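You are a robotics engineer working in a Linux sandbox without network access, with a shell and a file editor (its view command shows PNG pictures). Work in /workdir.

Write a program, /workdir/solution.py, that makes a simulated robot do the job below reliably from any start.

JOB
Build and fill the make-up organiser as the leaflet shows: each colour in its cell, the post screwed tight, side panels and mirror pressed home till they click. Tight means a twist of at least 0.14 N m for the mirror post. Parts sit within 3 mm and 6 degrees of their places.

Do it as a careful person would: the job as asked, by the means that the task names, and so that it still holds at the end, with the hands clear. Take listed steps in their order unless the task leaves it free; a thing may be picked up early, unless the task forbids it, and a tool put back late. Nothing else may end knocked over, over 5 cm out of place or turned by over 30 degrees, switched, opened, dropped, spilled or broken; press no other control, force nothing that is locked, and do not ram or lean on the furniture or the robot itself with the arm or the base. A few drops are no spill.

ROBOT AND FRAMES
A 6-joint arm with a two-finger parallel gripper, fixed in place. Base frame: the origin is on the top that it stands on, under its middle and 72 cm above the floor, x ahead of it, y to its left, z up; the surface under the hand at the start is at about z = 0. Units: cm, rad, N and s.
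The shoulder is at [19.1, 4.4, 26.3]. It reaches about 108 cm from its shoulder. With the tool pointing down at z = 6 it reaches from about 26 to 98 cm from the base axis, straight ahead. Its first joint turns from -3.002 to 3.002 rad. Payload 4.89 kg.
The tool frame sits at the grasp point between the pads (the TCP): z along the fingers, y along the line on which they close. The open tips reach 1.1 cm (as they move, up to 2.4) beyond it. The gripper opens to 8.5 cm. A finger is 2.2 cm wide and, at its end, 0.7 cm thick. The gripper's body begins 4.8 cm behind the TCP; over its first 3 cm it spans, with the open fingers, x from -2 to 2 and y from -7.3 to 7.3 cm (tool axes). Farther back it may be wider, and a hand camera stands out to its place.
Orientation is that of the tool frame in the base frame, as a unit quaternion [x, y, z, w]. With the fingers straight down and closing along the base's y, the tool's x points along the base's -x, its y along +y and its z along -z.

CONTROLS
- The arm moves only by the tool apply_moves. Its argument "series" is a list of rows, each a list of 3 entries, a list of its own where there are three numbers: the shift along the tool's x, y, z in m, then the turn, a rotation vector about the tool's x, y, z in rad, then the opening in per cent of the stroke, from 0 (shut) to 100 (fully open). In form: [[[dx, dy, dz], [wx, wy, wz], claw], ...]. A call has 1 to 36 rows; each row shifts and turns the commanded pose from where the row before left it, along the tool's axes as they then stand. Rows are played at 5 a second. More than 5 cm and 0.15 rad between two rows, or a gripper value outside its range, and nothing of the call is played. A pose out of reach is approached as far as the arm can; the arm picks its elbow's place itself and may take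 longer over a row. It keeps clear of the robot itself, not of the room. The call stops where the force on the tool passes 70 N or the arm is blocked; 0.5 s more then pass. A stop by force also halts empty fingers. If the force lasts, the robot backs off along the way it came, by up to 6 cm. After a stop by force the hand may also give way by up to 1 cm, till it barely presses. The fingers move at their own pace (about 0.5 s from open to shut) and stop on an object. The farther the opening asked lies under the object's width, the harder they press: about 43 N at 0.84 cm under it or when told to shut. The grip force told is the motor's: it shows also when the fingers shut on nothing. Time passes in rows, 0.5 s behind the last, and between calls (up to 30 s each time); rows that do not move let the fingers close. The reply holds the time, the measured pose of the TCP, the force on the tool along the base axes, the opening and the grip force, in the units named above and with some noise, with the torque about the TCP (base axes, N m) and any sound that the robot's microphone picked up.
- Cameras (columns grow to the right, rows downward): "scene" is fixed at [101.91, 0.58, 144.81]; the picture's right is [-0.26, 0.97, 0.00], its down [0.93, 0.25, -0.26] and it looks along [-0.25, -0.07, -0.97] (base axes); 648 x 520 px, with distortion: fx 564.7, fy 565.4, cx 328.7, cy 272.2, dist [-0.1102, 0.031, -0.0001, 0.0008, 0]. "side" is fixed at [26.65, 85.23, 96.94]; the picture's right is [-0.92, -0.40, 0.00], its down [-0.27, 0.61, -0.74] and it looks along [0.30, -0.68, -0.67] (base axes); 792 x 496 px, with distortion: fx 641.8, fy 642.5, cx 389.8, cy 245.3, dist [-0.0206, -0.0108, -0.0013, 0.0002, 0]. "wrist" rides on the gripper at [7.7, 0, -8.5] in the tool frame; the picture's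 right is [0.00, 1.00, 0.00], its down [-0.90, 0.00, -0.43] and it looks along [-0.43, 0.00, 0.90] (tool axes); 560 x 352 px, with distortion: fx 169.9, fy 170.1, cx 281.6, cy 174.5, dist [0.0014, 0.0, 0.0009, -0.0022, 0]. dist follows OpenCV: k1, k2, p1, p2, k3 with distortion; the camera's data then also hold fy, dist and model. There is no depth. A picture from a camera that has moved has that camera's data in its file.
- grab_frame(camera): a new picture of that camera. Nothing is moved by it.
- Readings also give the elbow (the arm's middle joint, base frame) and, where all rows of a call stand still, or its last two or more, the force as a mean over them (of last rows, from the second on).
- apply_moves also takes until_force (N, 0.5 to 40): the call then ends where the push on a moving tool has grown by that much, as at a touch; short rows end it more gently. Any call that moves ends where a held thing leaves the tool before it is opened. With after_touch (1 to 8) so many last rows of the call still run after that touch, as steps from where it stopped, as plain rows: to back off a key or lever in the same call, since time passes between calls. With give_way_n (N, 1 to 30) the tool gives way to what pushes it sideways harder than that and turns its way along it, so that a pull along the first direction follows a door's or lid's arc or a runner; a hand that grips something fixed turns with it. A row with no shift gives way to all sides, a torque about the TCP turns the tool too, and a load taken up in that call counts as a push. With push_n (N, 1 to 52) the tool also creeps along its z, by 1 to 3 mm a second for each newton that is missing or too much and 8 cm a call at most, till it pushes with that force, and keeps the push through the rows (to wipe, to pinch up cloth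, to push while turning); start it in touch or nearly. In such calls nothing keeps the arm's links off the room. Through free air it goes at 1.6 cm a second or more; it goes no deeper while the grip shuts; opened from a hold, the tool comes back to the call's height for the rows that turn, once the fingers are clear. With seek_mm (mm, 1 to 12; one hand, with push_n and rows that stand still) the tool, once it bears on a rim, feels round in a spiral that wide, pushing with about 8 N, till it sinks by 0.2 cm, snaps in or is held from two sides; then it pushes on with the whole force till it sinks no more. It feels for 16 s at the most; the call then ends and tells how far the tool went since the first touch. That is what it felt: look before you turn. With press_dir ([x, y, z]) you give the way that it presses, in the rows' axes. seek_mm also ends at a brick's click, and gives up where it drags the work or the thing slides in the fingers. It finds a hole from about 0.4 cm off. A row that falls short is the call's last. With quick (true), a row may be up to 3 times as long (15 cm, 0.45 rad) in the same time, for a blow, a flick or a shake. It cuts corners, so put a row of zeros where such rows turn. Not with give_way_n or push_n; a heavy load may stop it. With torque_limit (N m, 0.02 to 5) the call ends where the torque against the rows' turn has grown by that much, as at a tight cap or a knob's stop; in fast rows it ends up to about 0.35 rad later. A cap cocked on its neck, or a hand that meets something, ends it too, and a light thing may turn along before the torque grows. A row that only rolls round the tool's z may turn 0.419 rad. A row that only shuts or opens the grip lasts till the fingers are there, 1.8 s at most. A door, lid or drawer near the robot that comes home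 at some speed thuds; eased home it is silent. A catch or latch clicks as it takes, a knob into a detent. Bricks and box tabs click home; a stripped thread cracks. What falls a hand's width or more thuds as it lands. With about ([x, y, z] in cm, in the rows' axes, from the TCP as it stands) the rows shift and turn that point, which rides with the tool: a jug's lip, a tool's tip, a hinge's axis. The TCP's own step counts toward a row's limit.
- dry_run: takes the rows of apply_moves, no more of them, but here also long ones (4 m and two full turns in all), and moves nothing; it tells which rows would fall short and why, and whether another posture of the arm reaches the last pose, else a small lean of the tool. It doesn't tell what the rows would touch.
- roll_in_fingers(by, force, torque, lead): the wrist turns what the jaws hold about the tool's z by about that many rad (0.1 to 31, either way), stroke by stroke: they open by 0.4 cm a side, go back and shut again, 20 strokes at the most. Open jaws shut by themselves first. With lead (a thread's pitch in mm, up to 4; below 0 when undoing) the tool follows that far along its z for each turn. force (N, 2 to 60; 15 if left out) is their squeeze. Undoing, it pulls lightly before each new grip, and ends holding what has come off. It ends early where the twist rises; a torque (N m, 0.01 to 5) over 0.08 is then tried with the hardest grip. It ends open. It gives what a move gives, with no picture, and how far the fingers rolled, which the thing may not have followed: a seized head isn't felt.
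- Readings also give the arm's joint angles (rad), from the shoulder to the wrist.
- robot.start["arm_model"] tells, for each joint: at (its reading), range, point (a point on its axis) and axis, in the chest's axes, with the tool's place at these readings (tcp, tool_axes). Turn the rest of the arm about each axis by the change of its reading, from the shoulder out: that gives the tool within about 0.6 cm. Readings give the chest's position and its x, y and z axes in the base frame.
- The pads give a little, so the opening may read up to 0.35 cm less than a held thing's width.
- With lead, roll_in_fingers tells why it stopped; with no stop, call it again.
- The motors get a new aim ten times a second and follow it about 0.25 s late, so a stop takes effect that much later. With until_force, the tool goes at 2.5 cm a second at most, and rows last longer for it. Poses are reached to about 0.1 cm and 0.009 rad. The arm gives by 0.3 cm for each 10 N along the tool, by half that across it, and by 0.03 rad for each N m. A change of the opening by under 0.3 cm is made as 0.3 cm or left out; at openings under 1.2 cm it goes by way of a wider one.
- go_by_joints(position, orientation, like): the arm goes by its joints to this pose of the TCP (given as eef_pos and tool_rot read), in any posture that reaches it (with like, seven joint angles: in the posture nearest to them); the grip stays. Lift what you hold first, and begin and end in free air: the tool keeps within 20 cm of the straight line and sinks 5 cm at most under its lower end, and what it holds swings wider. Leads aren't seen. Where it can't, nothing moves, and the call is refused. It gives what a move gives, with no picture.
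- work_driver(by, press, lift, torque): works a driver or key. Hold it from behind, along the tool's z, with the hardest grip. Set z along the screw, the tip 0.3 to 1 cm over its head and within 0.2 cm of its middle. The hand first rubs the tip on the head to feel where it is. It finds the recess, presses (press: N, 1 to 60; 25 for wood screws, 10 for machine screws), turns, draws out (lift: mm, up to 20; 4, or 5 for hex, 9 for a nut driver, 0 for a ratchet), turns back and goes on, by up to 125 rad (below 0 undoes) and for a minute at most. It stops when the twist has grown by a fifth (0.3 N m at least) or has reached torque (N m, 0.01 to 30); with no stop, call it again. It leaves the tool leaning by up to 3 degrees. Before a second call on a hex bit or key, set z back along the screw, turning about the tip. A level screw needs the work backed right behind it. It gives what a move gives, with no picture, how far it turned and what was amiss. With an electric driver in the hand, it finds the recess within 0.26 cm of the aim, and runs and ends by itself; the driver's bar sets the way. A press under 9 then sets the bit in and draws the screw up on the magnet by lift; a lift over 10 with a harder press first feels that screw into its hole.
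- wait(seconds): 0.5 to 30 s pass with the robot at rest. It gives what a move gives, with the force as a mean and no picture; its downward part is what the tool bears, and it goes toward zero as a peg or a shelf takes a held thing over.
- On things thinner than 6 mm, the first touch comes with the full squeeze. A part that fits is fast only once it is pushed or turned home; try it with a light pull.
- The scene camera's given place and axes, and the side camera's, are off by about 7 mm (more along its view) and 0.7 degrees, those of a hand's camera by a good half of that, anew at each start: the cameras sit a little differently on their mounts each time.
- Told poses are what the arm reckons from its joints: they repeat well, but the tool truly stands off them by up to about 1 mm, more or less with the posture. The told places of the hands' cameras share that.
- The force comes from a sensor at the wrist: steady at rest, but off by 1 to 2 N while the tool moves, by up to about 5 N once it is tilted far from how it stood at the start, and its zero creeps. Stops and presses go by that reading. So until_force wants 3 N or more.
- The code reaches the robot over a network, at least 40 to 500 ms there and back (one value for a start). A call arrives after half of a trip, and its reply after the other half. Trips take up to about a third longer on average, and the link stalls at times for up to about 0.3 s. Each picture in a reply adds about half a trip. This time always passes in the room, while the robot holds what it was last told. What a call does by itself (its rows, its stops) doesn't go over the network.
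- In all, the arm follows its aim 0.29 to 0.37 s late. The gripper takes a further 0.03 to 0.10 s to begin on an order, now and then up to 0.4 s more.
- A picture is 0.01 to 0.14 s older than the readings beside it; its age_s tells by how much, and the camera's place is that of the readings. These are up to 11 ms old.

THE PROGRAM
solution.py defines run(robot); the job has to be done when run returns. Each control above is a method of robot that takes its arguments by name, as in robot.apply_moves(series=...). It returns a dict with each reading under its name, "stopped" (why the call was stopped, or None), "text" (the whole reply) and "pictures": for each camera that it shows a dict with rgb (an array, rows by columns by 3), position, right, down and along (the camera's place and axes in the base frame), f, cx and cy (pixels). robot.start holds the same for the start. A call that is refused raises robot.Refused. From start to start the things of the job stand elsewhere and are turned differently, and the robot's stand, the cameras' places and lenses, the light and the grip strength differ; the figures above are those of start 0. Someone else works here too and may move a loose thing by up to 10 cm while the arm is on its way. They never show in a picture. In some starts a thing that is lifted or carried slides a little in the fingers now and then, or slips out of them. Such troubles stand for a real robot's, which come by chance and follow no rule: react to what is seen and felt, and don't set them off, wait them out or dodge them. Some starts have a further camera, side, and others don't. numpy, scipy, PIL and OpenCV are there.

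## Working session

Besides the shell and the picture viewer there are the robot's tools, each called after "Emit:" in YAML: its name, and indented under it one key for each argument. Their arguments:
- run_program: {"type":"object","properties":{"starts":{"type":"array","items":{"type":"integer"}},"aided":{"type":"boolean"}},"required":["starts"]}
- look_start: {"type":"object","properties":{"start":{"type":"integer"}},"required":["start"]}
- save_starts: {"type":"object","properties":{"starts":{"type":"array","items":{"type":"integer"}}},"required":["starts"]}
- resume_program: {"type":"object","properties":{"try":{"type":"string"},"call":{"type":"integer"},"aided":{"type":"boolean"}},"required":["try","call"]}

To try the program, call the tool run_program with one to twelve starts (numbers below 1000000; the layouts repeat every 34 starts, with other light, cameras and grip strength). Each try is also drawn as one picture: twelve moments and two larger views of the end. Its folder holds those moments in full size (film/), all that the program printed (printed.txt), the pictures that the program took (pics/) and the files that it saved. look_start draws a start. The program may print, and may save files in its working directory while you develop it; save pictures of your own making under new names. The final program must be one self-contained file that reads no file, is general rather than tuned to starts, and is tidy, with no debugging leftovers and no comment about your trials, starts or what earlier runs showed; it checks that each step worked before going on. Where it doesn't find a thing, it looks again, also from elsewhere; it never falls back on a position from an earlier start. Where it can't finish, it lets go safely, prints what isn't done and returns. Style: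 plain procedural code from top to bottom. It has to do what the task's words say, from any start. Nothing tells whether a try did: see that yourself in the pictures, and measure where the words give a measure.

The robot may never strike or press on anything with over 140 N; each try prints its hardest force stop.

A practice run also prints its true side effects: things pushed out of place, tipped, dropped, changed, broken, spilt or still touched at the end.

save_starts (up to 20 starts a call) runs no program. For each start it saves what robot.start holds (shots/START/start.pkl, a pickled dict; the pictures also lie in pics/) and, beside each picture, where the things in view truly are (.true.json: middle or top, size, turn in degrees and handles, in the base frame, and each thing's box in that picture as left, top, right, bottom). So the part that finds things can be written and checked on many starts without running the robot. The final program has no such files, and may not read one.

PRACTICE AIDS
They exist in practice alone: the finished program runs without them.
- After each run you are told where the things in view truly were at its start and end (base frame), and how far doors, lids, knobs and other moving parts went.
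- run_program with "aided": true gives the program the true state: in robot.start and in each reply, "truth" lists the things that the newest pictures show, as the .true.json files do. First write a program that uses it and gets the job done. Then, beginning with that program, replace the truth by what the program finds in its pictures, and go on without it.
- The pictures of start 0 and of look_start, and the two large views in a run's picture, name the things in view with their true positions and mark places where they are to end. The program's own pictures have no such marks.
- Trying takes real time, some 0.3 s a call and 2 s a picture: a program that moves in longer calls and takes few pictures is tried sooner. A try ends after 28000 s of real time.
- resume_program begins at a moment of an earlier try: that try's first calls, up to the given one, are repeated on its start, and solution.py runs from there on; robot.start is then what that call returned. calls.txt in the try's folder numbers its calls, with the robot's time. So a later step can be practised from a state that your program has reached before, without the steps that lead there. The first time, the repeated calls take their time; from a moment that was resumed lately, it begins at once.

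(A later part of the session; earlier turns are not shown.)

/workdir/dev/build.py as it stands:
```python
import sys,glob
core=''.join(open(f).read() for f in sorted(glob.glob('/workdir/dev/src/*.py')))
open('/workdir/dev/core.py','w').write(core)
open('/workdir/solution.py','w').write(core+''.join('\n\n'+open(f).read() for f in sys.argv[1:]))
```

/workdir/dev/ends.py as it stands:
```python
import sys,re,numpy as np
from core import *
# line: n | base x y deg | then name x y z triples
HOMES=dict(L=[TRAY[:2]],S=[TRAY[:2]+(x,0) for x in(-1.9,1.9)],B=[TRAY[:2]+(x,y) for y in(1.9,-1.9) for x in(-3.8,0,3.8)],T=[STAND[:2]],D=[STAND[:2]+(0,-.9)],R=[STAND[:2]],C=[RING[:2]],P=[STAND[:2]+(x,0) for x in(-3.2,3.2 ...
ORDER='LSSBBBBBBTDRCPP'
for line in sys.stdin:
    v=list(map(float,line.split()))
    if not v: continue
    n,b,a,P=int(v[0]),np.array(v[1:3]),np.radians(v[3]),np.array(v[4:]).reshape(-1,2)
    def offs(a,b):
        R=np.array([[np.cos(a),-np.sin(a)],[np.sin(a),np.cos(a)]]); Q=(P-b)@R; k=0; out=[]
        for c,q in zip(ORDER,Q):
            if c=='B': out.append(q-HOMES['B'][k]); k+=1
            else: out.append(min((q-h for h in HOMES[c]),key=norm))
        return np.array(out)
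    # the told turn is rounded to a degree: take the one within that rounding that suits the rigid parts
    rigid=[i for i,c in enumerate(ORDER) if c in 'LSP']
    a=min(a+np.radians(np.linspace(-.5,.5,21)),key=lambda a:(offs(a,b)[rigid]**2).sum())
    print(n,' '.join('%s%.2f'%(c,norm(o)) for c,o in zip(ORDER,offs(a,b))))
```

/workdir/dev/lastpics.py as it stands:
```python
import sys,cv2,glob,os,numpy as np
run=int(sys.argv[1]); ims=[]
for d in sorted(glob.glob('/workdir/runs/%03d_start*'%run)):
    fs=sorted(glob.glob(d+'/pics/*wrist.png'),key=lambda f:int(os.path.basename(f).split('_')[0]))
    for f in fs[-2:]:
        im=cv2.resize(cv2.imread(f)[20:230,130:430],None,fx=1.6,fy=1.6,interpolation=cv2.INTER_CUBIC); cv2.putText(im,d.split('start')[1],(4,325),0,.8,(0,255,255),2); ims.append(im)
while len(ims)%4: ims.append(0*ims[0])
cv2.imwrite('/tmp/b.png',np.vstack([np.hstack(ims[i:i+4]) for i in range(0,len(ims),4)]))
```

View /tmp/b.png

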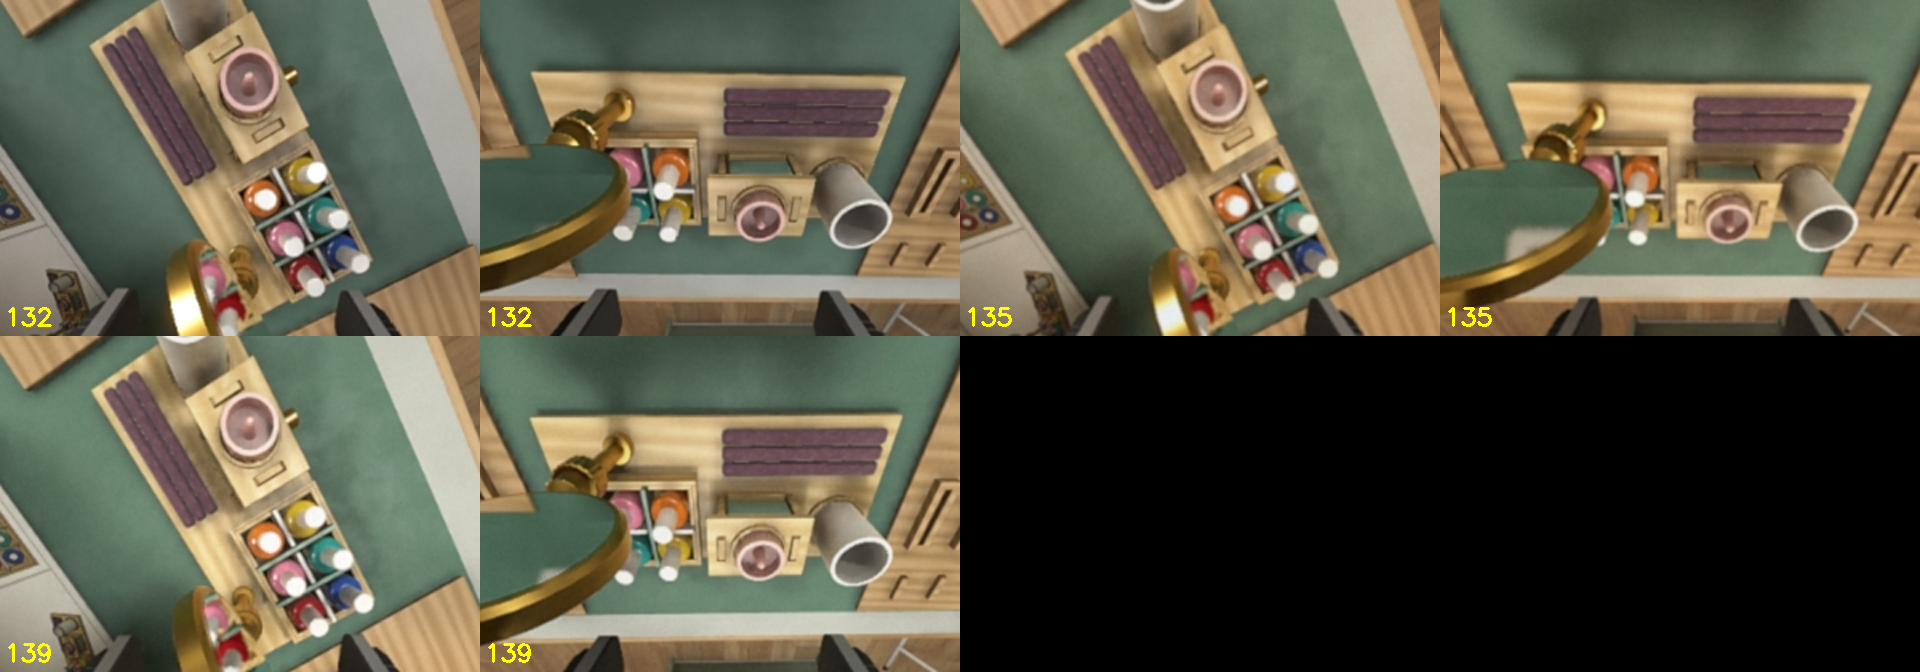

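```bash
cd /workdir/dev; grep -B22 -A32 "does not go in" ../runs/026_start132/trace.txt | cut -c1-150
```

```text
  99   221  took True 0.4 29.1
 103   228  base True [-0.06 -0.02 -0.01]
 107   236  feel 8 short 2.08 miss [ 0.01 -0.02  0.27] F [-2.8 -0.7  6.3] 
 110   239  base True [0.01 0.   0.  ]
 112   245  feel 8 short 0.11 miss [0.04 0.09 0.11] F [-0.7  0.3  0. ] 
 119   252  base True [-0. -0.  0.]
 119   252 == right short divider done
 119   252  plan 0.00 final 0 0 [0.  0.  3.4] 0s
 123   257  base True [-0.01 -0.03 -0.  ]
 123   257  find left side panel 0.55 [0.08 0.  ] [21.5  -2.45  0.83]  5s
 123   257  plan 0.00 final 0 0 [0.  0.  3.4] 0s
 125   268  feel 6 short 0.20 miss [0.   0.03 0.2 ] F [ 0.2 -0.6 -0.1] 
 126   269  took True 0.6 31.3
 131   277  base True [0.   0.02 0.  ]
 134   282  feel 8 short 0.75 miss [-0.01 -0.03  0.14] F [-0.7  0.4  4.8] 
 137   285  base True [ 0. -0.  0.]
 140   290  feel 8 short 1.27 miss [ 0.07 -0.03  0.16] F [1.5 2.6 3.6] 
 143   293  base True [-0.  0.  0.]
 146   299  feel 8 short 0.74 miss [ 0.01 -0.06  0.15] F [0.1 0.3 5.4] 
 149   302  base True [0.01 0.01 0.  ]
 153   308  feel 8 short 1.43 miss [ 0.03 -0.09  0.3 ] F [1.2 0.1 6.9] 
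 164   319  pressed False [28.5, 28.4, 28.0, 28.1, -0.7, -0.2]
 165   321 !! insert it does not go in
 168   331  feel 4 short -0.02 miss [-0.03 -0.05 -0.02] F [-0.4  0.3  0.7] 
 176   342  base True [-0.01 -0.   -0.01]
 176   342  find left side panel 0.68 [0.83 0.  ] [ -9.1  -12.31  -0.02]  1s
 176   342  plan 0.02 final 0 0 [0.  0.  3.4] 0s
 180   348  base True [ 0.03 -0.   -0.01]
 180   348  find left side panel 0.51 [0.03 0.01] [ -9.08 -12.32  -0.01]  4s
 180   348  plan 0.00 final 0 0 [0.  0.  3.4] 0s
 182   358  feel 6 short 0.06 miss [-0.   -0.04  0.06] F [ 0.2  0.2 -0.2] 
 183   359  took True 0.6 31.0
 187   366  base True [-0.04  0.    0.02]
 191   373  feel 8 short 0.48 miss [0.08 0.02 0.28] F [-1.8  0.2  8. ] 
 195   377  pressed True [2.6, 7.9, 12.7, 20.0, 23.2, 5.7]
 198   381 == left side panel done
 198   381  plan 0.01 final 0 0 [0.  0.  3.4] 0s
 202   386  find right side panel 0.43 [0.08 0.01] [26.52 -2.56  0.83]  4s
 202   386  plan 0.00 final 0 0 [0.  0.  3.4] 0s
 204   396  feel 6 short -0.02 miss [ 0.01 -0.02 -0.02] F [0.2 0.3 0.2] snap
 205   397  took True 0.6 31.3
 209   404  base True [-0.02 -0.01 -0.  ]
 215   413  feel 8 short 0.23 miss [0.01 0.03 0.15] F [-0.3  1.2  3.4] 
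 218   416  pressed True [-0.1, 0.7, 3.4, 8.1, 14.7, 0.0]
 221   420 == right side panel done
 221   420  plan 0.02 final 0 0 [0.   0.   0.15] 0s
 225   426  find top panel 0.70 [0.06 0.02] [ 24.54 -12.01   1.57]  1s
 225   426  plan 0.01 final 1 0 [0.   0.   0.15] 0s
 227   433  feel 6 short 0.09 miss [ 0.07 -0.04  0.09] F [0.1 0.3 0.2] snap
 228   434  took True 5.8 33.1
 233   442  base True [ 0.05  0.03 -0.  ]
 235   447  feel 8 short 0.12 miss [ 0.02 -0.02  0.12] F [0.  0.  1.7] 
 242   454  base True [-0.01 -0.   -0.  ]
 242   454 == top panel done
 242   454  plan 0.20 final 10 0 [ 0.  -1.7  1.3] 0s
```

```bash
cd /workdir/dev; python build.py; python -m pyflakes ../solution.py 2>&1 | head; diff <(cat src_v21/*.py) <(cat src/*.py) | grep '^[<>]' | cut -c1-130; grep -n "open(\|pickle\|truth" ../solution.py
```

```text
python3.13: No module named pyflakes
> MAT = (52, 18)                               # how far the mat under the kit reaches to either side, and to the front
<     heights the range in which its lowest point may lie.
>     heights the range in which its lowest point may lie. misses are poses at which the fingers did not find it.
<                   rests=rests, heights=heights,
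>                   rests=rests, heights=heights, misses=[],
< def rest_gap(thing, poses, others, most):
> def rest_gap(job, thing, poses, others, most):
>     if job.layout is not None:               # beyond the mat the table ends, so a part may dip over its edge
>         heights[(heights < 0) & (np.abs(apply(inv(job.layout), points)[..., :2]) > MAT).any(-1)] = 0
<             score /= 1 + 0.3 * np.maximum(np.abs(rest_gap(thing, trials, others, 40)) - 0.15, 0)
>             score /= 1 + 0.3 * np.maximum(np.abs(rest_gap(job, thing, trials, others, 40)) - 0.15, 0)
<     worth /= 1 + 2 * max(abs(rest_gap(thing, pose, others, 400)) - 0.2, 0)
>     worth /= 1 + 2 * max(abs(rest_gap(job, thing, pose, others, 400)) - 0.2, 0)
<     A pose that is turned or placed like a likely one is favoured. Returns whether the thing is found.
>     A pose that is turned or placed like a likely one is favoured, one at which the fingers have missed it is not.
>     Returns whether the thing is found.
>         favour -= 3 * sum(np.all(misplacement(thing, pose, other) < (0.8, 0.3)) for other in thing.misses)
<              stages=(UPRIGHT, ON_END), way=-Z, handover=(0, 0, 0)):
>              stages=(UPRIGHT, ON_END), way=-Z, handover=(0, 0, 0), hollow=False):
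<                      handover=handover, known=False, strayed=False, done=False)
>                      handover=handover, hollow=hollow, known=False, strayed=False, done=False)
<         fastening='slide', stages=(UPRIGHT, ON_SIDE), way=Y, handover=(0, -2.8, 0.14)))
>         fastening='slide', stages=(UPRIGHT, ON_SIDE), way=Y, handover=(0, -2.8, 0.14), hollow=True))
<         [round_grips(4.8, [1, 3.6, 6.4], 0.4, 0.5), end_grips(7.2)]))
>         [round_grips(4.8, [1, 3.6, 6.4], 0.4, 0.5), end_grips(7.2)], hollow=True))
<         [round_grips(4, [0.5, 1.4], 0.2, 0.5), end_grips(2.6)]))
>         [round_grips(4, [0.5, 1.4], 0.2, 0.5), end_grips(2.6)], hollow=True))
<                  dice=np.random.default_rng(0),
>                  layout=None, dice=np.random.default_rng(0),
> def mouth_sign(view, part, pose, others):
>     """Whether the part's upper end shows darker within than at its rim: above 0 if so, below 0 if not, 0 if unclear."""
>     half, outline = part.shapes[0].half, creases(part.shapes[:1], 0.5)[0]
>     outline, end = outline[outline[:, 2] > 2 * half[2] - 0.01], place_of(pose, 2 * half[2] * Z)
>     facing = unit(view.pose[:3, 3] - end) @ pose[:3, 2]
>     if facing < 0.35 or pixels_per_cm(view, end) < 8:
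>         return 0
>     pose, share = slid([view], part, pose, others, (0.3, 0.15))
>     rings = np.array([apply(pose, outline * (scale, scale, 1)) for scale in (1 - 0.16 / half[0], 0.7, 0.55, 0.4, 0.2)])
>     if share < 0.4 or in_sight(view, rings[0], others).mean() < 0.8:
>         return 0
>     brightness = at_pixels(view.tints, project(view, rings))[..., 2]
>     return facing * min(np.median(brightness[0]) - np.median(brightness[1:]) - 0.2, 0.4)
> 
> 
> def orient(job, views, part):
>     """Turns a hollow part's pose over if its mouth shows at the other end. Returns whether the views tell."""
>     centre, others = part.shapes[0].pose[:3, 3], standing(job, part)
>     over = part.pose @ frame(centre, np.pi * Y) @ frame(-centre)
>     sign = sum(mouth_sign(view, part, part.pose, others) - mouth_sign(view, part, over, others) for view in views)
>     if sign < 0:
>         part.pose = over
>     return abs(sign) > 0.05
> 
> 
<     find(job, views, part, centre, reach, [pose for pose in likely if norm((pose[:3, 3] - centre)[:2]) < reach])
>     likely = [pose for pose in likely if norm((pose[:3, 3] - centre)[:2]) < reach]
>     if find(job, views, part, centre, reach, likely) and part.hollow:
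>         orient(job, views, part)
> def look_inside(job, views, part):
>     """Makes sure which end of a hollow part is open: from these views, or else by looking at an end that lies free."""
>     centre, half = place_of(part.pose, part.shapes[0].pose[:3, 3]), part.shapes[0].half[2]
>     if not part.hollow or orient(job, views, part):
>         return
>     for end in np.outer((1, -1), part.pose[:3, 2]):
>         if gaps(np.append(centre + (half + 1.5) * end, 0.8)[None], standing(job, part)) > 0:
>             pitch = min(np.arccos(np.clip(end[2], -1, 1)), 0.75)
>             heading = np.arctan2(-end[1], -end[0]) if pitch > 0.3 else heading_of(job.aim) + np.pi
>             travel(job, vantage(job, centre + half * end, 16, heading, -pitch))
>             if orient(job, [look(job)], part):
>                 return
> 
> 
>     look_inside(job, views, part)
<     change = twist(inv(behind) @ goal)
>     change = twist(inv(job.aim) @ goal)
>         if job.width < job.grip.width:
>             part.misses.append(part.pose)
<     part.done = (shows or spot(job, views, part, part.pose[:3, 3], 6)) and at_home(job, part)
>     if shows or spot(job, views, part, part.pose[:3, 3], 6):
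>         look_inside(job, views, part)
>         part.done = at_home(job, part)
```

Emit:
run_program:
  starts: [140,141,142,143,144,145,146,147,148,149]
  aided: false

```text
start 140: the program ran to its end; ended at 962 s after 438 calls; force stops 0; side effects: none; picture: runs/027_start140/film.png
truly, at the start (base frame, cm): organiser base middle [60.1, -13.4, 1.8], turned 135.0 degrees; long divider middle [75.4, -39.8, 2.4], turned 130.0 degrees; short divider middle [86.6, -41.5, 2.4], turned -140.0 degrees; short divider middle [75.7, -28.4, 2.4], turned -140.0 degrees; nail varnish bottle middle [91.5, -26.3, 4.4], turned 130.0 degrees; nail varnish bottle middle [83.1, -37.3, 4.4], turned 130.0 degrees; nail varnish bottle middle [90.3, -19.8, 4.4], turned 43.0 degrees; nail varnish bottle middle [79.2, -32.7, 4.4], turned 130.0 degrees; nail varnish bottle middle [95.9, -36.2, 4.4], turned 107.0 degrees; nail varnish bottle middle [80.3, -22.2, 4.4], turned 69.0 degrees; top panel middle [54.7, 14.4, 1.9], turned -110.0 degrees; little drawer middle [42.2, 22.3, 2.8], turned -42.0 degrees; ring dish middle [39.1, 11.1, 2.2], turned 135.0 degrees; brush cup middle [35.5, 16.8, 4.5], turned -128.0 degrees; side panel middle [46.7, 3.5, 3.8], turned 135.0 degrees; side panel middle [43.1, 7.1, 3.8], turned 135.0 degrees
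truly, at the end (base frame, cm): organiser base middle [59.8, -13.7, 1.8], turned 136.0 degrees; long divider middle [67.0, -17.9, 2.9], turned 136.0 degrees; short divider middle [68.3, -19.2, 2.9], turned -134.0 degrees; short divider middle [65.6, -16.6, 2.9], turned -134.0 degrees; nail varnish bottle middle [68.5, -21.9, 4.9], turned 127.0 degrees; nail varnish bottle middle [65.7, -19.2, 4.9], turned 130.0 degrees; nail varnish bottle middle [63.0, -16.6, 4.9], turned 45.0 degrees; nail varnish bottle middle [71.1, -19.1, 4.9], turned 128.0 degrees; nail varnish bottle middle [68.5, -16.5, 4.9], turned 93.0 degrees; nail varnish bottle middle [65.6, -13.8, 4.9], turned 66.0 degrees; top panel middle [59.2, -9.5, 6.1], turned -44.0 degrees; little drawer middle [59.9, -8.8, 3.3], turned 136.0 degrees; ring dish middle [59.2, -9.5, 7.5], turned 89.0 degrees; brush cup middle [53.4, -3.8, 5.0], turned -151.0 degrees; side panel middle [61.5, -11.6, 3.5], turned 136.0 degrees; side panel middle [56.9, -7.2, 3.5], turned 136.0 degrees
The organiser is built and filled.

start 141: the program ran to its end; ended at 879 s after 401 calls; force stops 0; side effects: none; picture: runs/027_start141/film.png
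truly, at the start (base frame, cm): organiser base middle [60.1, -13.4, 1.8], turned 135.0 degrees; long divider middle [76.0, -40.6, 2.4], turned 135.0 degrees; short divider middle [87.3, -41.3, 2.4], turned -135.0 degrees; short divider middle [75.3, -29.3, 2.4], turned -135.0 degrees; nail varnish bottle middle [90.9, -25.8, 4.4], turned 135.0 degrees; nail varnish bottle middle [83.4, -37.5, 4.4], turned 135.0 degrees; nail varnish bottle middle [89.2, -20.3, 4.4], turned -165.0 degrees; nail varnish bottle middle [76.8, -15.0, 1.5], turned -136.0 degrees; nail varnish bottle middle [94.0, -35.8, 4.4], turned -48.0 degrees; nail varnish bottle middle [82.7, -24.7, 4.4], turned -175.0 degrees; top panel middle [57.9, 11.0, 1.7], turned -3.0 degrees; little drawer middle [47.0, 25.1, 2.4], turned 153.0 degrees; ring dish middle [39.1, 11.1, 2.2], turned 135.0 degrees; brush cup middle [33.9, 17.5, 4.5], turned -127.0 degrees; side panel middle [46.7, 3.5, 3.8], turned 135.0 degrees; side panel middle [43.1, 7.1, 3.8], turned 135.0 degrees
truly, at the end (base frame, cm): organiser base middle [60.1, -13.4, 1.8], turned 135.0 degrees; long divider middle [67.2, -17.8, 2.9], turned 135.0 degrees; short divider middle [68.5, -19.2, 2.9], turned -135.0 degrees; short divider middle [65.8, -16.5, 2.9], turned -135.0 degrees; nail varnish bottle middle [68.5, -21.6, 4.9], turned 120.0 degrees; nail varnish bottle middle [65.9, -19.1, 4.9], turned 139.0 degrees; nail varnish bottle middle [63.1, -16.4, 4.9], turned -172.0 degrees; nail varnish bottle middle [71.2, -18.9, 4.9], turned 86.0 degrees; nail varnish bottle middle [68.6, -16.5, 4.9], turned -57.0 degrees; nail varnish bottle middle [65.9, -13.8, 4.9], turned -166.0 degrees; top panel middle [59.6, -9.1, 6.1],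 turned -45.0 degrees; little drawer middle [60.3, -8.5, 3.3], turned 135.0 degrees; ring dish middle [59.6, -9.0, 7.5], turned 109.0 degrees; brush cup middle [53.9, -3.4, 5.0], turned -153.0 degrees; side panel middle [61.8, -11.4, 3.5], turned 135.0 degrees; side panel middle [57.3, -6.9, 3.5], turned 135.0 degrees
The organiser is built and filled.

start 142: the program ran to its end; ended at 1182 s after 469 calls; force stops 0; side effects: none; picture: runs/027_start142/film.png
truly, at the start (base frame, cm): organiser base middle [60.1, -13.4, 1.8], turned 135.0 degrees; long divider middle [76.0, -40.6, 2.4], turned 135.0 degrees; short divider middle [87.3, -41.3, 2.4], turned -135.0 degrees; short divider middle [75.3, -29.3, 2.4], turned -135.0 degrees; nail varnish bottle middle [90.9, -25.8, 4.4], turned 135.0 degrees; nail varnish bottle middle [83.4, -37.5, 4.4], turned 135.0 degrees; nail varnish bottle middle [88.0, -19.6, 4.4], turned -54.0 degrees; nail varnish bottle middle [83.9, -23.0, 4.4], turned -76.0 degrees; nail varnish bottle middle [94.9, -35.5, 4.4], turned -88.0 degrees; nail varnish bottle middle [86.1, -30.5, 4.4], turned 135.0 degrees; top panel middle [59.2, 10.3, 1.5], turned 104.0 degrees; little drawer middle [41.1, 30.1, 2.3], turned -179.0 degrees; ring dish middle [39.1, 11.1, 2.2], turned 135.0 degrees; brush cup middle [32.2, 14.5, 4.5], turned 135.0 degrees; side panel middle [46.7, 3.5, 3.8], turned 135.0 degrees; side panel middle [43.1, 7.1, 3.8], turned 135.0 degrees
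truly, at the end (base frame, cm): organiser base middle [59.6, -13.9, 1.8], turned 137.0 degrees; long divider middle [66.8, -18.0, 2.9], turned 137.0 degrees; short divider middle [68.2, -19.3, 2.9], turned -133.0 degrees; short divider middle [65.4, -16.8, 2.9], turned -133.0 degrees; nail varnish bottle middle [68.2, -22.0, 4.9], turned 131.0 degrees; nail varnish bottle middle [65.7, -19.4, 4.9], turned 127.0 degrees; nail varnish bottle middle [62.7, -17.0, 4.9], turned -60.0 degrees; nail varnish bottle middle [70.8, -19.2, 4.9], turned -80.0 degrees; nail varnish bottle middle [67.9, -16.6, 4.9], turned -85.0 degrees; nail varnish bottle middle [65.3, -14.0, 4.9], turned 127.0 degrees; top panel middle [58.9, -9.8, 6.1], turned 137.0 degrees; little drawer middle [59.5, -9.0, 3.3], turned 137.0 degrees; ring dish middle [58.9, -9.8, 7.5], turned 125.0 degrees; brush cup middle [53.0, -4.2, 5.0], turned 115.0 degrees; side panel middle [61.2, -11.9, 3.5], turned 137.0 degrees; side panel middle [56.5, -7.5, 3.5], turned 137.0 degrees
drawer: it does not show where it was
The organiser is built and filled.

start 143: the program ran to its end; ended at 932 s after 428 calls; force stops 0; side effects: none; picture: runs/027_start143/film.png
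truly, at the start (base frame, cm): organiser base middle [61.1, -14.7, 1.8], turned 134.0 degrees; long divider middle [76.0, -40.7, 2.4], turned 135.0 degrees; short divider middle [87.3, -41.4, 2.4], turned -135.0 degrees; short divider middle [75.3, -29.3, 2.4], turned -135.0 degrees; nail varnish bottle middle [90.9, -25.8, 4.4], turned 135.0 degrees; nail varnish bottle middle [83.4, -37.5, 4.4], turned 135.0 degrees; nail varnish bottle middle [77.5, -13.7, 1.5], turned -135.0 degrees; nail varnish bottle middle [79.2, -33.2, 4.4], turned 135.0 degrees; nail varnish bottle middle [98.6, -30.2, 4.4], turned -56.0 degrees; nail varnish bottle middle [83.7, -28.6, 4.4], turned 49.0 degrees; top panel middle [58.1, 10.8, 1.6], turned -99.0 degrees; little drawer middle [46.9, 22.1, 2.8], turned -159.0 degrees; ring dish middle [38.8, 10.3, 2.2], turned 136.0 degrees; brush cup middle [33.5, 22.3, 4.1], turned 108.0 degrees; side panel middle [46.5, 2.9, 3.8], turned 136.0 degrees; side panel middle [42.9, 6.4, 3.8], turned 136.0 degrees
truly, at the end (base frame, cm): organiser base middle [61.1, -14.8, 1.8], turned 134.0 degrees; long divider middle [68.1, -19.3, 2.9], turned 134.0 degrees; short divider middle [69.4, -20.6, 2.9], turned -135.0 degrees; short divider middle [66.8, -17.9, 2.9], turned -136.0 degrees; nail varnish bottle middle [69.3, -23.2, 4.9], turned 131.0 degrees; nail varnish bottle middle [66.9, -20.6, 4.9], turned 124.0 degrees; nail varnish bottle middle [64.0, -17.8, 4.9], turned -124.0 degrees; nail varnish bottle middle [72.1, -20.8, 4.9], turned 150.0 degrees; nail varnish bottle middle [69.5, -17.9, 4.9], turned -54.0 degrees; nail varnish bottle middle [66.7, -15.3, 4.9], turned 53.0 degrees; top panel middle [60.7, -10.5, 6.1], turned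 -46.0 degrees; little drawer middle [61.3, -9.9, 3.3], turned 134.0 degrees; ring dish middle [60.7, -10.5, 7.5], turned 120.0 degrees; brush cup middle [54.9, -4.8, 5.0], turned 59.0 degrees; side panel middle [62.8, -12.8, 3.5], turned 134.0 degrees; side panel middle [58.4, -8.2, 3.5], turned 134.0 degrees
The organiser is built and filled.

start 144: the program ran to its end; ended at 840 s after 406 calls; force stops 0; side effects: none; picture: runs/027_start144/film.png
truly, at the start (base frame, cm): organiser base middle [60.1, -13.4, 1.8], turned 135.0 degrees; long divider middle [76.0, -40.6, 2.4], turned 135.0 degrees; short divider middle [87.3, -41.3, 2.4], turned -135.0 degrees; short divider middle [75.3, -29.3, 2.4], turned -135.0 degrees; nail varnish bottle middle [90.9, -25.8, 4.4], turned 135.0 degrees; nail varnish bottle middle [83.4, -37.5, 4.4], turned 135.0 degrees; nail varnish bottle middle [87.6, -31.3, 4.4], turned 16.0 degrees; nail varnish bottle middle [88.1, -19.2, 4.4], turned -42.0 degrees; nail varnish bottle middle [84.5, -15.5, 4.4], turned 171.0 degrees; nail varnish bottle middle [97.5, -28.9, 4.4], turned 175.0 degrees; top panel middle [59.1, 11.0, 1.5], turned -81.0 degrees; little drawer middle [40.3, 20.2, 2.8], turned 46.0 degrees; ring dish middle [39.1, 11.1, 2.2], turned 135.0 degrees; brush cup middle [33.0, 16.8, 4.5], turned -110.0 degrees; side panel middle [46.7, 3.5, 3.8], turned 135.0 degrees; side panel middle [43.1, 7.1, 3.8], turned 135.0 degrees
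truly, at the end (base frame, cm): organiser base middle [60.1, -13.5, 1.8], turned 135.0 degrees; long divider middle [67.2, -17.8, 2.9], turned 135.0 degrees; short divider middle [68.5, -19.3, 2.9], turned -135.0 degrees; short divider middle [65.9, -16.5, 2.9], turned -135.0 degrees; nail varnish bottle middle [68.4, -21.9, 4.9], turned 138.0 degrees; nail varnish bottle middle [65.9, -19.1, 4.9], turned 135.0 degrees; nail varnish bottle middle [63.1, -16.6, 4.9], turned 18.0 degrees; nail varnish bottle middle [71.1, -19.3, 4.9], turned -45.0 degrees; nail varnish bottle middle [68.5, -16.6, 4.9], turned 162.0 degrees; nail varnish bottle middle [65.9, -13.9, 4.9], turned -177.0 degrees; top panel middle [59.5, -9.3, 6.1], turned -46.0 degrees; little drawer middle [60.2, -8.6, 3.3], turned 135.0 degrees; ring dish middle [59.5, -9.3, 7.5], turned 126.0 degrees; brush cup middle [53.8, -3.6, 5.0], turned -151.0 degrees; side panel middle [61.8, -11.5, 3.5], turned 135.0 degrees; side panel middle [57.3, -6.9, 3.5], turned 135.0 degrees
The organiser is built and filled.

start 145: the program ran to its end; ended at 981 s after 458 calls; force stops 0; side effects: none; picture: runs/027_start145/film.png
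truly, at the start (base frame, cm): organiser base middle [60.1, -13.4, 1.8], turned 135.0 degrees; long divider middle [75.1, -40.7, 2.4], turned 133.0 degrees; short divider middle [86.4, -41.7, 2.4], turned -137.0 degrees; short divider middle [74.7, -29.3, 2.4], turned -137.0 degrees; nail varnish bottle middle [90.3, -26.2, 4.4], turned 133.0 degrees; nail varnish bottle middle [82.6, -37.7, 4.4], turned 133.0 degrees; nail varnish bottle middle [85.5, -19.9, 4.4], turned 85.0 degrees; nail varnish bottle middle [78.4, -33.3, 4.4], turned 133.0 degrees; nail varnish bottle middle [97.3, -33.8, 4.4], turned 13.0 degrees; nail varnish bottle middle [82.8, -25.5, 4.4], turned 165.0 degrees; top panel middle [52.3, 13.3, 2.4], turned 114.0 degrees; little drawer middle [40.3, 23.5, 2.8], turned -70.0 degrees; ring dish middle [39.1, 11.1, 2.2], turned 135.0 degrees; brush cup middle [32.2, 14.5, 4.5], turned 135.0 degrees; side panel middle [46.7, 3.5, 3.8], turned 135.0 degrees; side panel middle [43.1, 7.1, 3.8], turned 135.0 degrees
truly, at the end (base frame, cm): organiser base middle [60.1, -13.5, 1.8], turned 135.0 degrees; long divider middle [67.1, -17.8, 2.9], turned 136.0 degrees; short divider middle [68.5, -19.1, 2.9], turned -135.0 degrees; short divider middle [65.9, -16.5, 2.9], turned -135.0 degrees; nail varnish bottle middle [68.5, -21.8, 4.9], turned 123.0 degrees; nail varnish bottle middle [65.9, -19.2, 4.9], turned 143.0 degrees; nail varnish bottle middle [63.2, -16.5, 4.9], turned 72.0 degrees; nail varnish bottle middle [71.4, -19.2, 4.9], turned 145.0 degrees; nail varnish bottle middle [68.5, -16.5, 4.9], turned -92.0 degrees; nail varnish bottle middle [65.7, -13.9, 4.9], turned 161.0 degrees; top panel middle [59.5, -9.1, 6.1], turned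 -45.0 degrees; little drawer middle [60.2, -8.5, 3.3], turned 135.0 degrees; ring dish middle [59.6, -9.2, 7.5], turned 99.0 degrees; brush cup middle [53.8, -3.5, 5.0], turned -180.0 degrees; side panel middle [61.8, -11.5, 3.5], turned 135.0 degrees; side panel middle [57.3, -7.0, 3.5], turned 135.0 degrees
The organiser is built and filled.

start 146: the program ran to its end; ended at 980 s after 451 calls; force stops 0; side effects: none; picture: runs/027_start146/film.png
truly, at the start (base frame, cm): organiser base middle [60.1, -13.4, 1.8], turned 135.0 degrees; long divider middle [76.0, -40.6, 2.4], turned 135.0 degrees; short divider middle [87.3, -41.3, 2.4], turned -135.0 degrees; short divider middle [75.3, -29.3, 2.4], turned -135.0 degrees; nail varnish bottle middle [90.9, -25.8, 4.4], turned 135.0 degrees; nail varnish bottle middle [83.4, -37.5, 4.4], turned 135.0 degrees; nail varnish bottle middle [80.0, -22.0, 4.4], turned 152.0 degrees; nail varnish bottle middle [89.0, -20.7, 4.4], turned -117.0 degrees; nail varnish bottle middle [97.1, -35.1, 4.4], turned 76.0 degrees; nail varnish bottle middle [100.3, -23.9, 1.6], turned 135.0 degrees; top panel middle [55.7, 8.9, 1.6], turned 45.0 degrees; little drawer middle [44.5, 26.4, 2.7], turned -108.0 degrees; ring dish middle [39.1, 11.1, 2.2], turned 135.0 degrees; brush cup middle [34.2, 19.0, 4.5], turned 71.0 degrees; side panel middle [46.7, 3.5, 3.8], turned 135.0 degrees; side panel middle [43.1, 7.1, 3.8], turned 135.0 degrees
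truly, at the end (base frame, cm): organiser base middle [59.9, -13.6, 1.8], turned 136.0 degrees; long divider middle [67.0, -17.8, 2.9], turned 135.0 degrees; short divider middle [68.3, -19.2, 2.9], turned -134.0 degrees; short divider middle [65.6, -16.6, 2.9], turned -135.0 degrees; nail varnish bottle middle [68.2, -21.9, 4.9], turned 137.0 degrees; nail varnish bottle middle [65.4, -19.2, 4.9], turned 157.0 degrees; nail varnish bottle middle [62.8, -16.6, 4.9], turned 143.0 degrees; nail varnish bottle middle [71.1, -19.1, 4.9], turned -116.0 degrees; nail varnish bottle middle [68.4, -16.4, 4.9], turned 70.0 degrees; nail varnish bottle middle [65.7, -14.0, 4.9], turned -159.0 degrees; top panel middle [59.2, -9.3, 6.1], turned 136.0 degrees; little drawer middle [59.9, -8.7, 3.3], turned 135.0 degrees; ring dish middle [59.2, -9.4, 7.5], turned 103.0 degrees; brush cup middle [53.5, -3.7, 5.0], turned 40.0 degrees; side panel middle [61.5, -11.6, 3.5], turned 136.0 degrees; side panel middle [57.0, -7.1, 3.5], turned 136.0 degrees
The organiser is built and filled.

start 147: the program ran to its end; ended at 1035 s after 428 calls; force stops 0; side effects: none; picture: runs/027_start147/film.png
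truly, at the start (base frame, cm): organiser base middle [56.6, -9.9, 1.8], turned 135.0 degrees; long divider middle [72.5, -36.7, 2.4], turned 131.0 degrees; short divider middle [83.7, -38.3, 2.4], turned -139.0 degrees; short divider middle [72.7, -25.4, 2.4], turned -139.0 degrees; nail varnish bottle middle [88.4, -23.1, 4.4], turned 131.0 degrees; nail varnish bottle middle [80.1, -34.1, 4.4], turned 131.0 degrees; nail varnish bottle middle [85.1, -18.6, 4.4], turned -52.0 degrees; nail varnish bottle middle [76.2, -29.6, 4.4], turned 131.0 degrees; nail varnish bottle middle [95.9, -29.6, 4.4], turned 144.0 degrees; nail varnish bottle middle [82.2, -25.6, 4.4], turned -33.0 degrees; top panel middle [51.4, 15.9, 2.2], turned 100.0 degrees; little drawer middle [41.4, 31.1, 2.4], turned 97.0 degrees; ring dish middle [35.6, 14.6, 2.2], turned 135.0 degrees; brush cup middle [32.8, 25.3, 4.5], turned -49.0 degrees; side panel middle [43.1, 7.1, 3.8], turned 135.0 degrees; side panel middle [39.6, 10.6, 3.8], turned 135.0 degrees
truly, at the end (base frame, cm): organiser base middle [56.5, -10.0, 1.8], turned 135.0 degrees; long divider middle [63.6, -14.4, 2.9], turned 136.0 degrees; short divider middle [65.0, -15.7, 2.9], turned -135.0 degrees; short divider middle [62.2, -13.0, 2.9], turned -134.0 degrees; nail varnish bottle middle [64.9, -18.3, 4.9], turned 120.0 degrees; nail varnish bottle middle [62.1, -15.8, 4.9], turned 140.0 degrees; nail varnish bottle middle [59.5, -13.1, 4.9], turned -60.0 degrees; nail varnish bottle middle [67.7, -15.7, 4.9], turned 129.0 degrees; nail varnish bottle middle [64.8, -13.0, 4.9], turned 140.0 degrees; nail varnish bottle middle [62.0, -10.3, 4.9], turned -18.0 degrees; top panel middle [55.8, -5.8, 6.1], turned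 135.0 degrees; little drawer middle [56.6, -5.1, 3.3], turned 135.0 degrees; ring dish middle [55.8, -5.8, 7.5], turned 138.0 degrees; brush cup middle [50.2, -0.1, 5.0], turned -110.0 degrees; side panel middle [58.2, -8.0, 3.5], turned 136.0 degrees; side panel middle [53.6, -3.5, 3.5], turned 136.0 degrees
The organiser is built and filled.

start 148: the program ran to its end; ended at 1114 s after 441 calls; force stops 0; side effects: none; picture: runs/027_start148/film.png
truly, at the start (base frame, cm): organiser base middle [28.1, -47.7, 1.8], turned 89.0 degrees; long divider middle [20.0, -77.5, 2.4], turned 90.0 degrees; short divider middle [27.5, -86.0, 2.4], turned -180.0 degrees; short divider middle [27.5, -69.0, 2.4], turned -180.0 degrees; nail varnish bottle middle [41.0, -77.5, 4.4], turned 90.0 degrees; nail varnish bottle middle [27.5, -80.5, 4.4], turned 90.0 degrees; nail varnish bottle middle [37.9, -95.6, 1.5], turned 180.0 degrees; nail varnish bottle middle [27.5, -74.5, 4.4], turned 90.0 degrees; nail varnish bottle middle [43.3, -70.4, 4.4], turned 52.0 degrees; nail varnish bottle middle [35.5, -70.9, 4.4], turned -79.0 degrees; top panel middle [43.4, -19.8, 2.0], turned 24.0 degrees; little drawer middle [41.6, -6.3, 2.8], turned -95.0 degrees; ring dish middle [30.7, -15.2, 2.2], turned 89.0 degrees; brush cup middle [27.0, -6.0, 4.5], turned 1.0 degrees; side panel middle [30.5, -25.9, 3.8], turned 89.0 degrees; side panel middle [30.6, -20.9, 3.8], turned 89.0 degrees
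truly, at the end (base frame, cm): organiser base middle [28.1, -47.7, 1.8], turned 89.0 degrees; long divider middle [29.7, -55.9, 2.9], turned 88.0 degrees; short divider middle [29.7, -57.8, 2.9], turned 179.0 degrees; short divider middle [29.9, -54.0, 2.9], turned 178.0 degrees; nail varnish bottle middle [27.8, -59.5, 4.9], turned 83.0 degrees; nail varnish bottle middle [27.9, -55.7, 4.9], turned 92.0 degrees; nail varnish bottle middle [28.0, -52.0, 4.9], turned -156.0 degrees; nail varnish bottle middle [31.6, -59.8, 4.9], turned 90.0 degrees; nail varnish bottle middle [31.7, -56.0, 4.9], turned 34.0 degrees; nail varnish bottle middle [31.6, -52.1, 4.9], turned -82.0 degrees; top panel middle [30.8, -44.5, 6.1], turned 89.0 degrees; little drawer middle [31.8, -44.4, 3.3], turned 88.0 degrees; ring dish middle [30.9, -44.5, 7.5], turned 62.0 degrees; brush cup middle [31.0, -36.4, 5.0], turned -16.0 degrees; side panel middle [30.7, -47.6, 3.5], turned 88.0 degrees; side panel middle [30.8, -41.2, 3.5], turned 89.0 degrees
red bottle: it slipped out of the fingers
The organiser is built and filled.

start 149: the program ran to its end; ended at 1042 s after 429 calls; force stops 0; side effects: none; picture: runs/027_start149/film.png
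truly, at the start (base frame, cm): organiser base middle [60.1, -13.4, 1.8], turned 135.0 degrees; long divider middle [74.9, -41.4, 2.4], turned 138.0 degrees; short divider middle [86.2, -41.4, 2.4], turned -132.0 degrees; short divider middle [73.5, -30.1, 2.4], turned -132.0 degrees; nail varnish bottle middle [88.8, -25.7, 4.4], turned 138.0 degrees; nail varnish bottle middle [82.1, -37.8, 4.4], turned 138.0 degrees; nail varnish bottle middle [86.8, -19.4, 4.4], turned -53.0 degrees; nail varnish bottle middle [77.6, -33.8, 4.4], turned 138.0 degrees; nail varnish bottle middle [98.7, -32.6, 4.4], turned 8.0 degrees; nail varnish bottle middle [89.7, -33.9, 4.4], turned -99.0 degrees; top panel middle [56.5, 8.3, 1.7], turned 114.0 degrees; little drawer middle [41.8, 20.4, 2.8], turned 135.0 degrees; ring dish middle [38.9, 10.0, 2.2], turned 135.0 degrees; brush cup middle [34.1, 15.9, 4.5], turned 82.0 degrees; side panel middle [46.4, 2.5, 3.8], turned 135.0 degrees; side panel middle [42.9, 6.0, 3.8], turned 135.0 degrees
truly, at the end (base frame, cm): organiser base middle [60.1, -13.5, 1.8], turned 135.0 degrees; long divider middle [67.2, -17.9, 2.9], turned 135.0 degrees; short divider middle [65.9, -16.5, 2.9], turned -135.0 degrees; short divider middle [68.5, -19.2, 2.9], turned -135.0 degrees; nail varnish bottle middle [68.6, -22.0, 4.9], turned 141.0 degrees; nail varnish bottle middle [65.7, -19.2, 4.9], turned 134.0 degrees; nail varnish bottle middle [63.3, -16.6, 4.9], turned -83.0 degrees; nail varnish bottle middle [71.1, -19.4, 4.9], turned 159.0 degrees; nail varnish bottle middle [68.5, -16.8, 4.9], turned 21.0 degrees; nail varnish bottle middle [65.8, -13.9, 4.9], turned -95.0 degrees; top panel middle [59.6, -9.3, 6.1], turned 135.0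 degrees; little drawer middle [60.2, -8.5, 3.3], turned 135.0 degrees; ring dish middle [59.6, -9.2, 7.5], turned 104.0 degrees; brush cup middle [53.9, -3.6, 5.0], turned 61.0 degrees; side panel middle [61.8, -11.5, 3.5], turned 135.0 degrees; side panel middle [57.3, -6.9, 3.5], turned 135.0 degrees
ring dish: the fingers did not close on it as they should
The organiser is built and filled.
```

```bash
cd /workdir/dev; python ends.py <<'E'
140 59.8 -13.7 136 67.0 -17.9 68.3 -19.2 65.6 -16.6 68.5 -21.9 65.7 -19.2 63.0 -16.6 71.1 -19.1 68.5 -16.5 65.6 -13.8 59.2 -9.5 59.9 -8.8 59.2 -9.5 53.4 -3.8 61.5 -11.6 56.9 -7.2
141 60.1 -13.4 135 67.2 -17.8 68.5 -19.2 65.8 -16.5 68.5 -21.6 65.9 -19.1 63.1 -16.4 71.2 -18.9 68.6 -16.5 65.9 -13.8 59.6 -9.1 60.3 -8.5 59.6 -9.0 53.9 -3.4 61.8 -11.4 57.3 -6.9
142 59.6 -13.9 137 66.8 -18.0 68.2 -19.3 65.4 -16.8 68.2 -22.0 65.7 -19.4 62.7 -17.0 70.8 -19.2 67.9 -16.6 65.3 -14.0 58.9 -9.8 59.5 -9.0 58.9 -9.8 53.0 -4.2 61.2 -11.9 56.5 -7.5
143 61.1 -14.8 134 68.1 -19.3 69.4 -20.6 66.8 -17.9 69.3 -23.2 66.9 -20.6 64.0 -17.8 72.1 -20.8 69.5 -17.9 66.7 -15.3 60.7 -10.5 61.3 -9.9 60.7 -10.5 54.9 -4.8 62.8 -12.8 58.4 -8.2
144 60.1 -13.5 135 67.2 -17.8 68.5 -19.3 65.9 -16.5 68.4 -21.9 65.9 -19.1 63.1 -16.6 71.1 -19.3 68.5 -16.6 65.9 -13.9 59.5 -9.3 60.2 -8.6 59.5 -9.3 53.8 -3.6 61.8 -11.5 57.3 -6.9
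145 60.1 -13.5 135 67.1 -17.8 68.5 -19.1 65.9 -16.5 68.5 -21.8 65.9 -19.2 63.2 -16.5 71.4 -19.2 68.5 -16.5 65.7 -13.9 59.5 -9.1 60.2 -8.5 59.6 -9.2 53.8 -3.5 61.8 -11.5 57.3 -7.0
146 59.9 -13.6 136 67.0 -17.8 68.3 -19.2 65.6 -16.6 68.2 -21.9 65.4 -19.2 62.8 -16.6 71.1 -19.1 68.4 -16.4 65.7 -14.0 59.2 -9.3 59.9 -8.7 59.2 -9.4 53.5 -3.7 61.5 -11.6 57.0 -7.1
147 56.5 -10.0 135 63.6 -14.4 65.0 -15.7 62.2 -13.0 64.9 -18.3 62.1 -15.8 59.5 -13.1 67.7 -15.7 64.8 -13.0 62.0 -10.3 55.8 -5.8 56.6 -5.1 55.8 -5.8 50.2 -0.1 58.2 -8.0 53.6 -3.5
148 28.1 -47.7 89 29.7 -55.9 29.7 -57.8 29.9 -54.0 27.8 -59.5 27.9 -55.7 28.0 -52.0 31.6 -59.8 31.7 -56.0 31.6 -52.1 30.8 -44.5 31.8 -44.4 30.9 -44.5 31.0 -36.4 30.7 -47.6 30.8 -41.2
149 60.1 -13.5 135 67.2 -17.9 65.9 -16.5 68.5 -19.2 68.6 -22.0 65.7 -19.2 63.3 -16.6 71.1 -19.4 68.5 -16.8 65.8 -13.9 59.6 -9.3 60.2 -8.5 59.6 -9.2 53.9 -3.6 61.8 -11.5 57.3 -6.9
E
python lastpics.py 27
```

```text
140 L0.05 S0.06 S0.02 B0.11 B0.11 B0.12 B0.11 B0.23 B0.14 T0.07 D0.14 R0.07 C0.13 P0.10 P0.09
141 L0.05 S0.04 S0.04 B0.25 B0.11 B0.06 B0.28 B0.10 B0.08 T0.07 D0.11 R0.16 C0.05 P0.03 P0.02
142 L0.04 S0.03 S0.07 B0.11 B0.17 B0.18 B0.10 B0.22 B0.06 T0.12 D0.02 R0.12 C0.06 P0.05 P0.04
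143 L0.02 S0.06 S0.03 B0.16 B0.15 B0.13 B0.12 B0.06 B0.14 T0.12 D0.07 R0.12 C0.07 P0.05 P0.07
144 L0.09 S0.07 S0.08 B0.12 B0.15 B0.07 B0.12 B0.06 B0.09 T0.05 D0.04 R0.05 C0.07 P0.02 P0.10
145 L0.11 S0.09 S0.05 B0.09 B0.04 B0.05 B0.17 B0.03 B0.15 T0.16 D0.13 R0.11 C0.09 P0.02 P0.07
146 L0.10 S0.09 S0.07 B0.22 B0.30 B0.18 B0.10 B0.15 B0.14 T0.10 D0.02 R0.09 C0.02 P0.07 P0.03
147 L0.05 S0.06 S0.04 B0.09 B0.19 B0.09 B0.08 B0.13 B0.23 T0.12 D0.06 R0.12 C0.06 P0.02 P0.04
148 L0.10 S0.07 S0.08 B0.10 B0.10 B0.01 B0.11 B0.10 B0.19 T0.13 D0.11 R0.17 C0.13 P0.03 P0.08
149 L0.03 S0.08 S0.03 B0.12 B0.13 B0.17 B0.21 B0.27 B0.06 T0.08 D0.13 R0.09 C0.12 P0.02 P0.10
```

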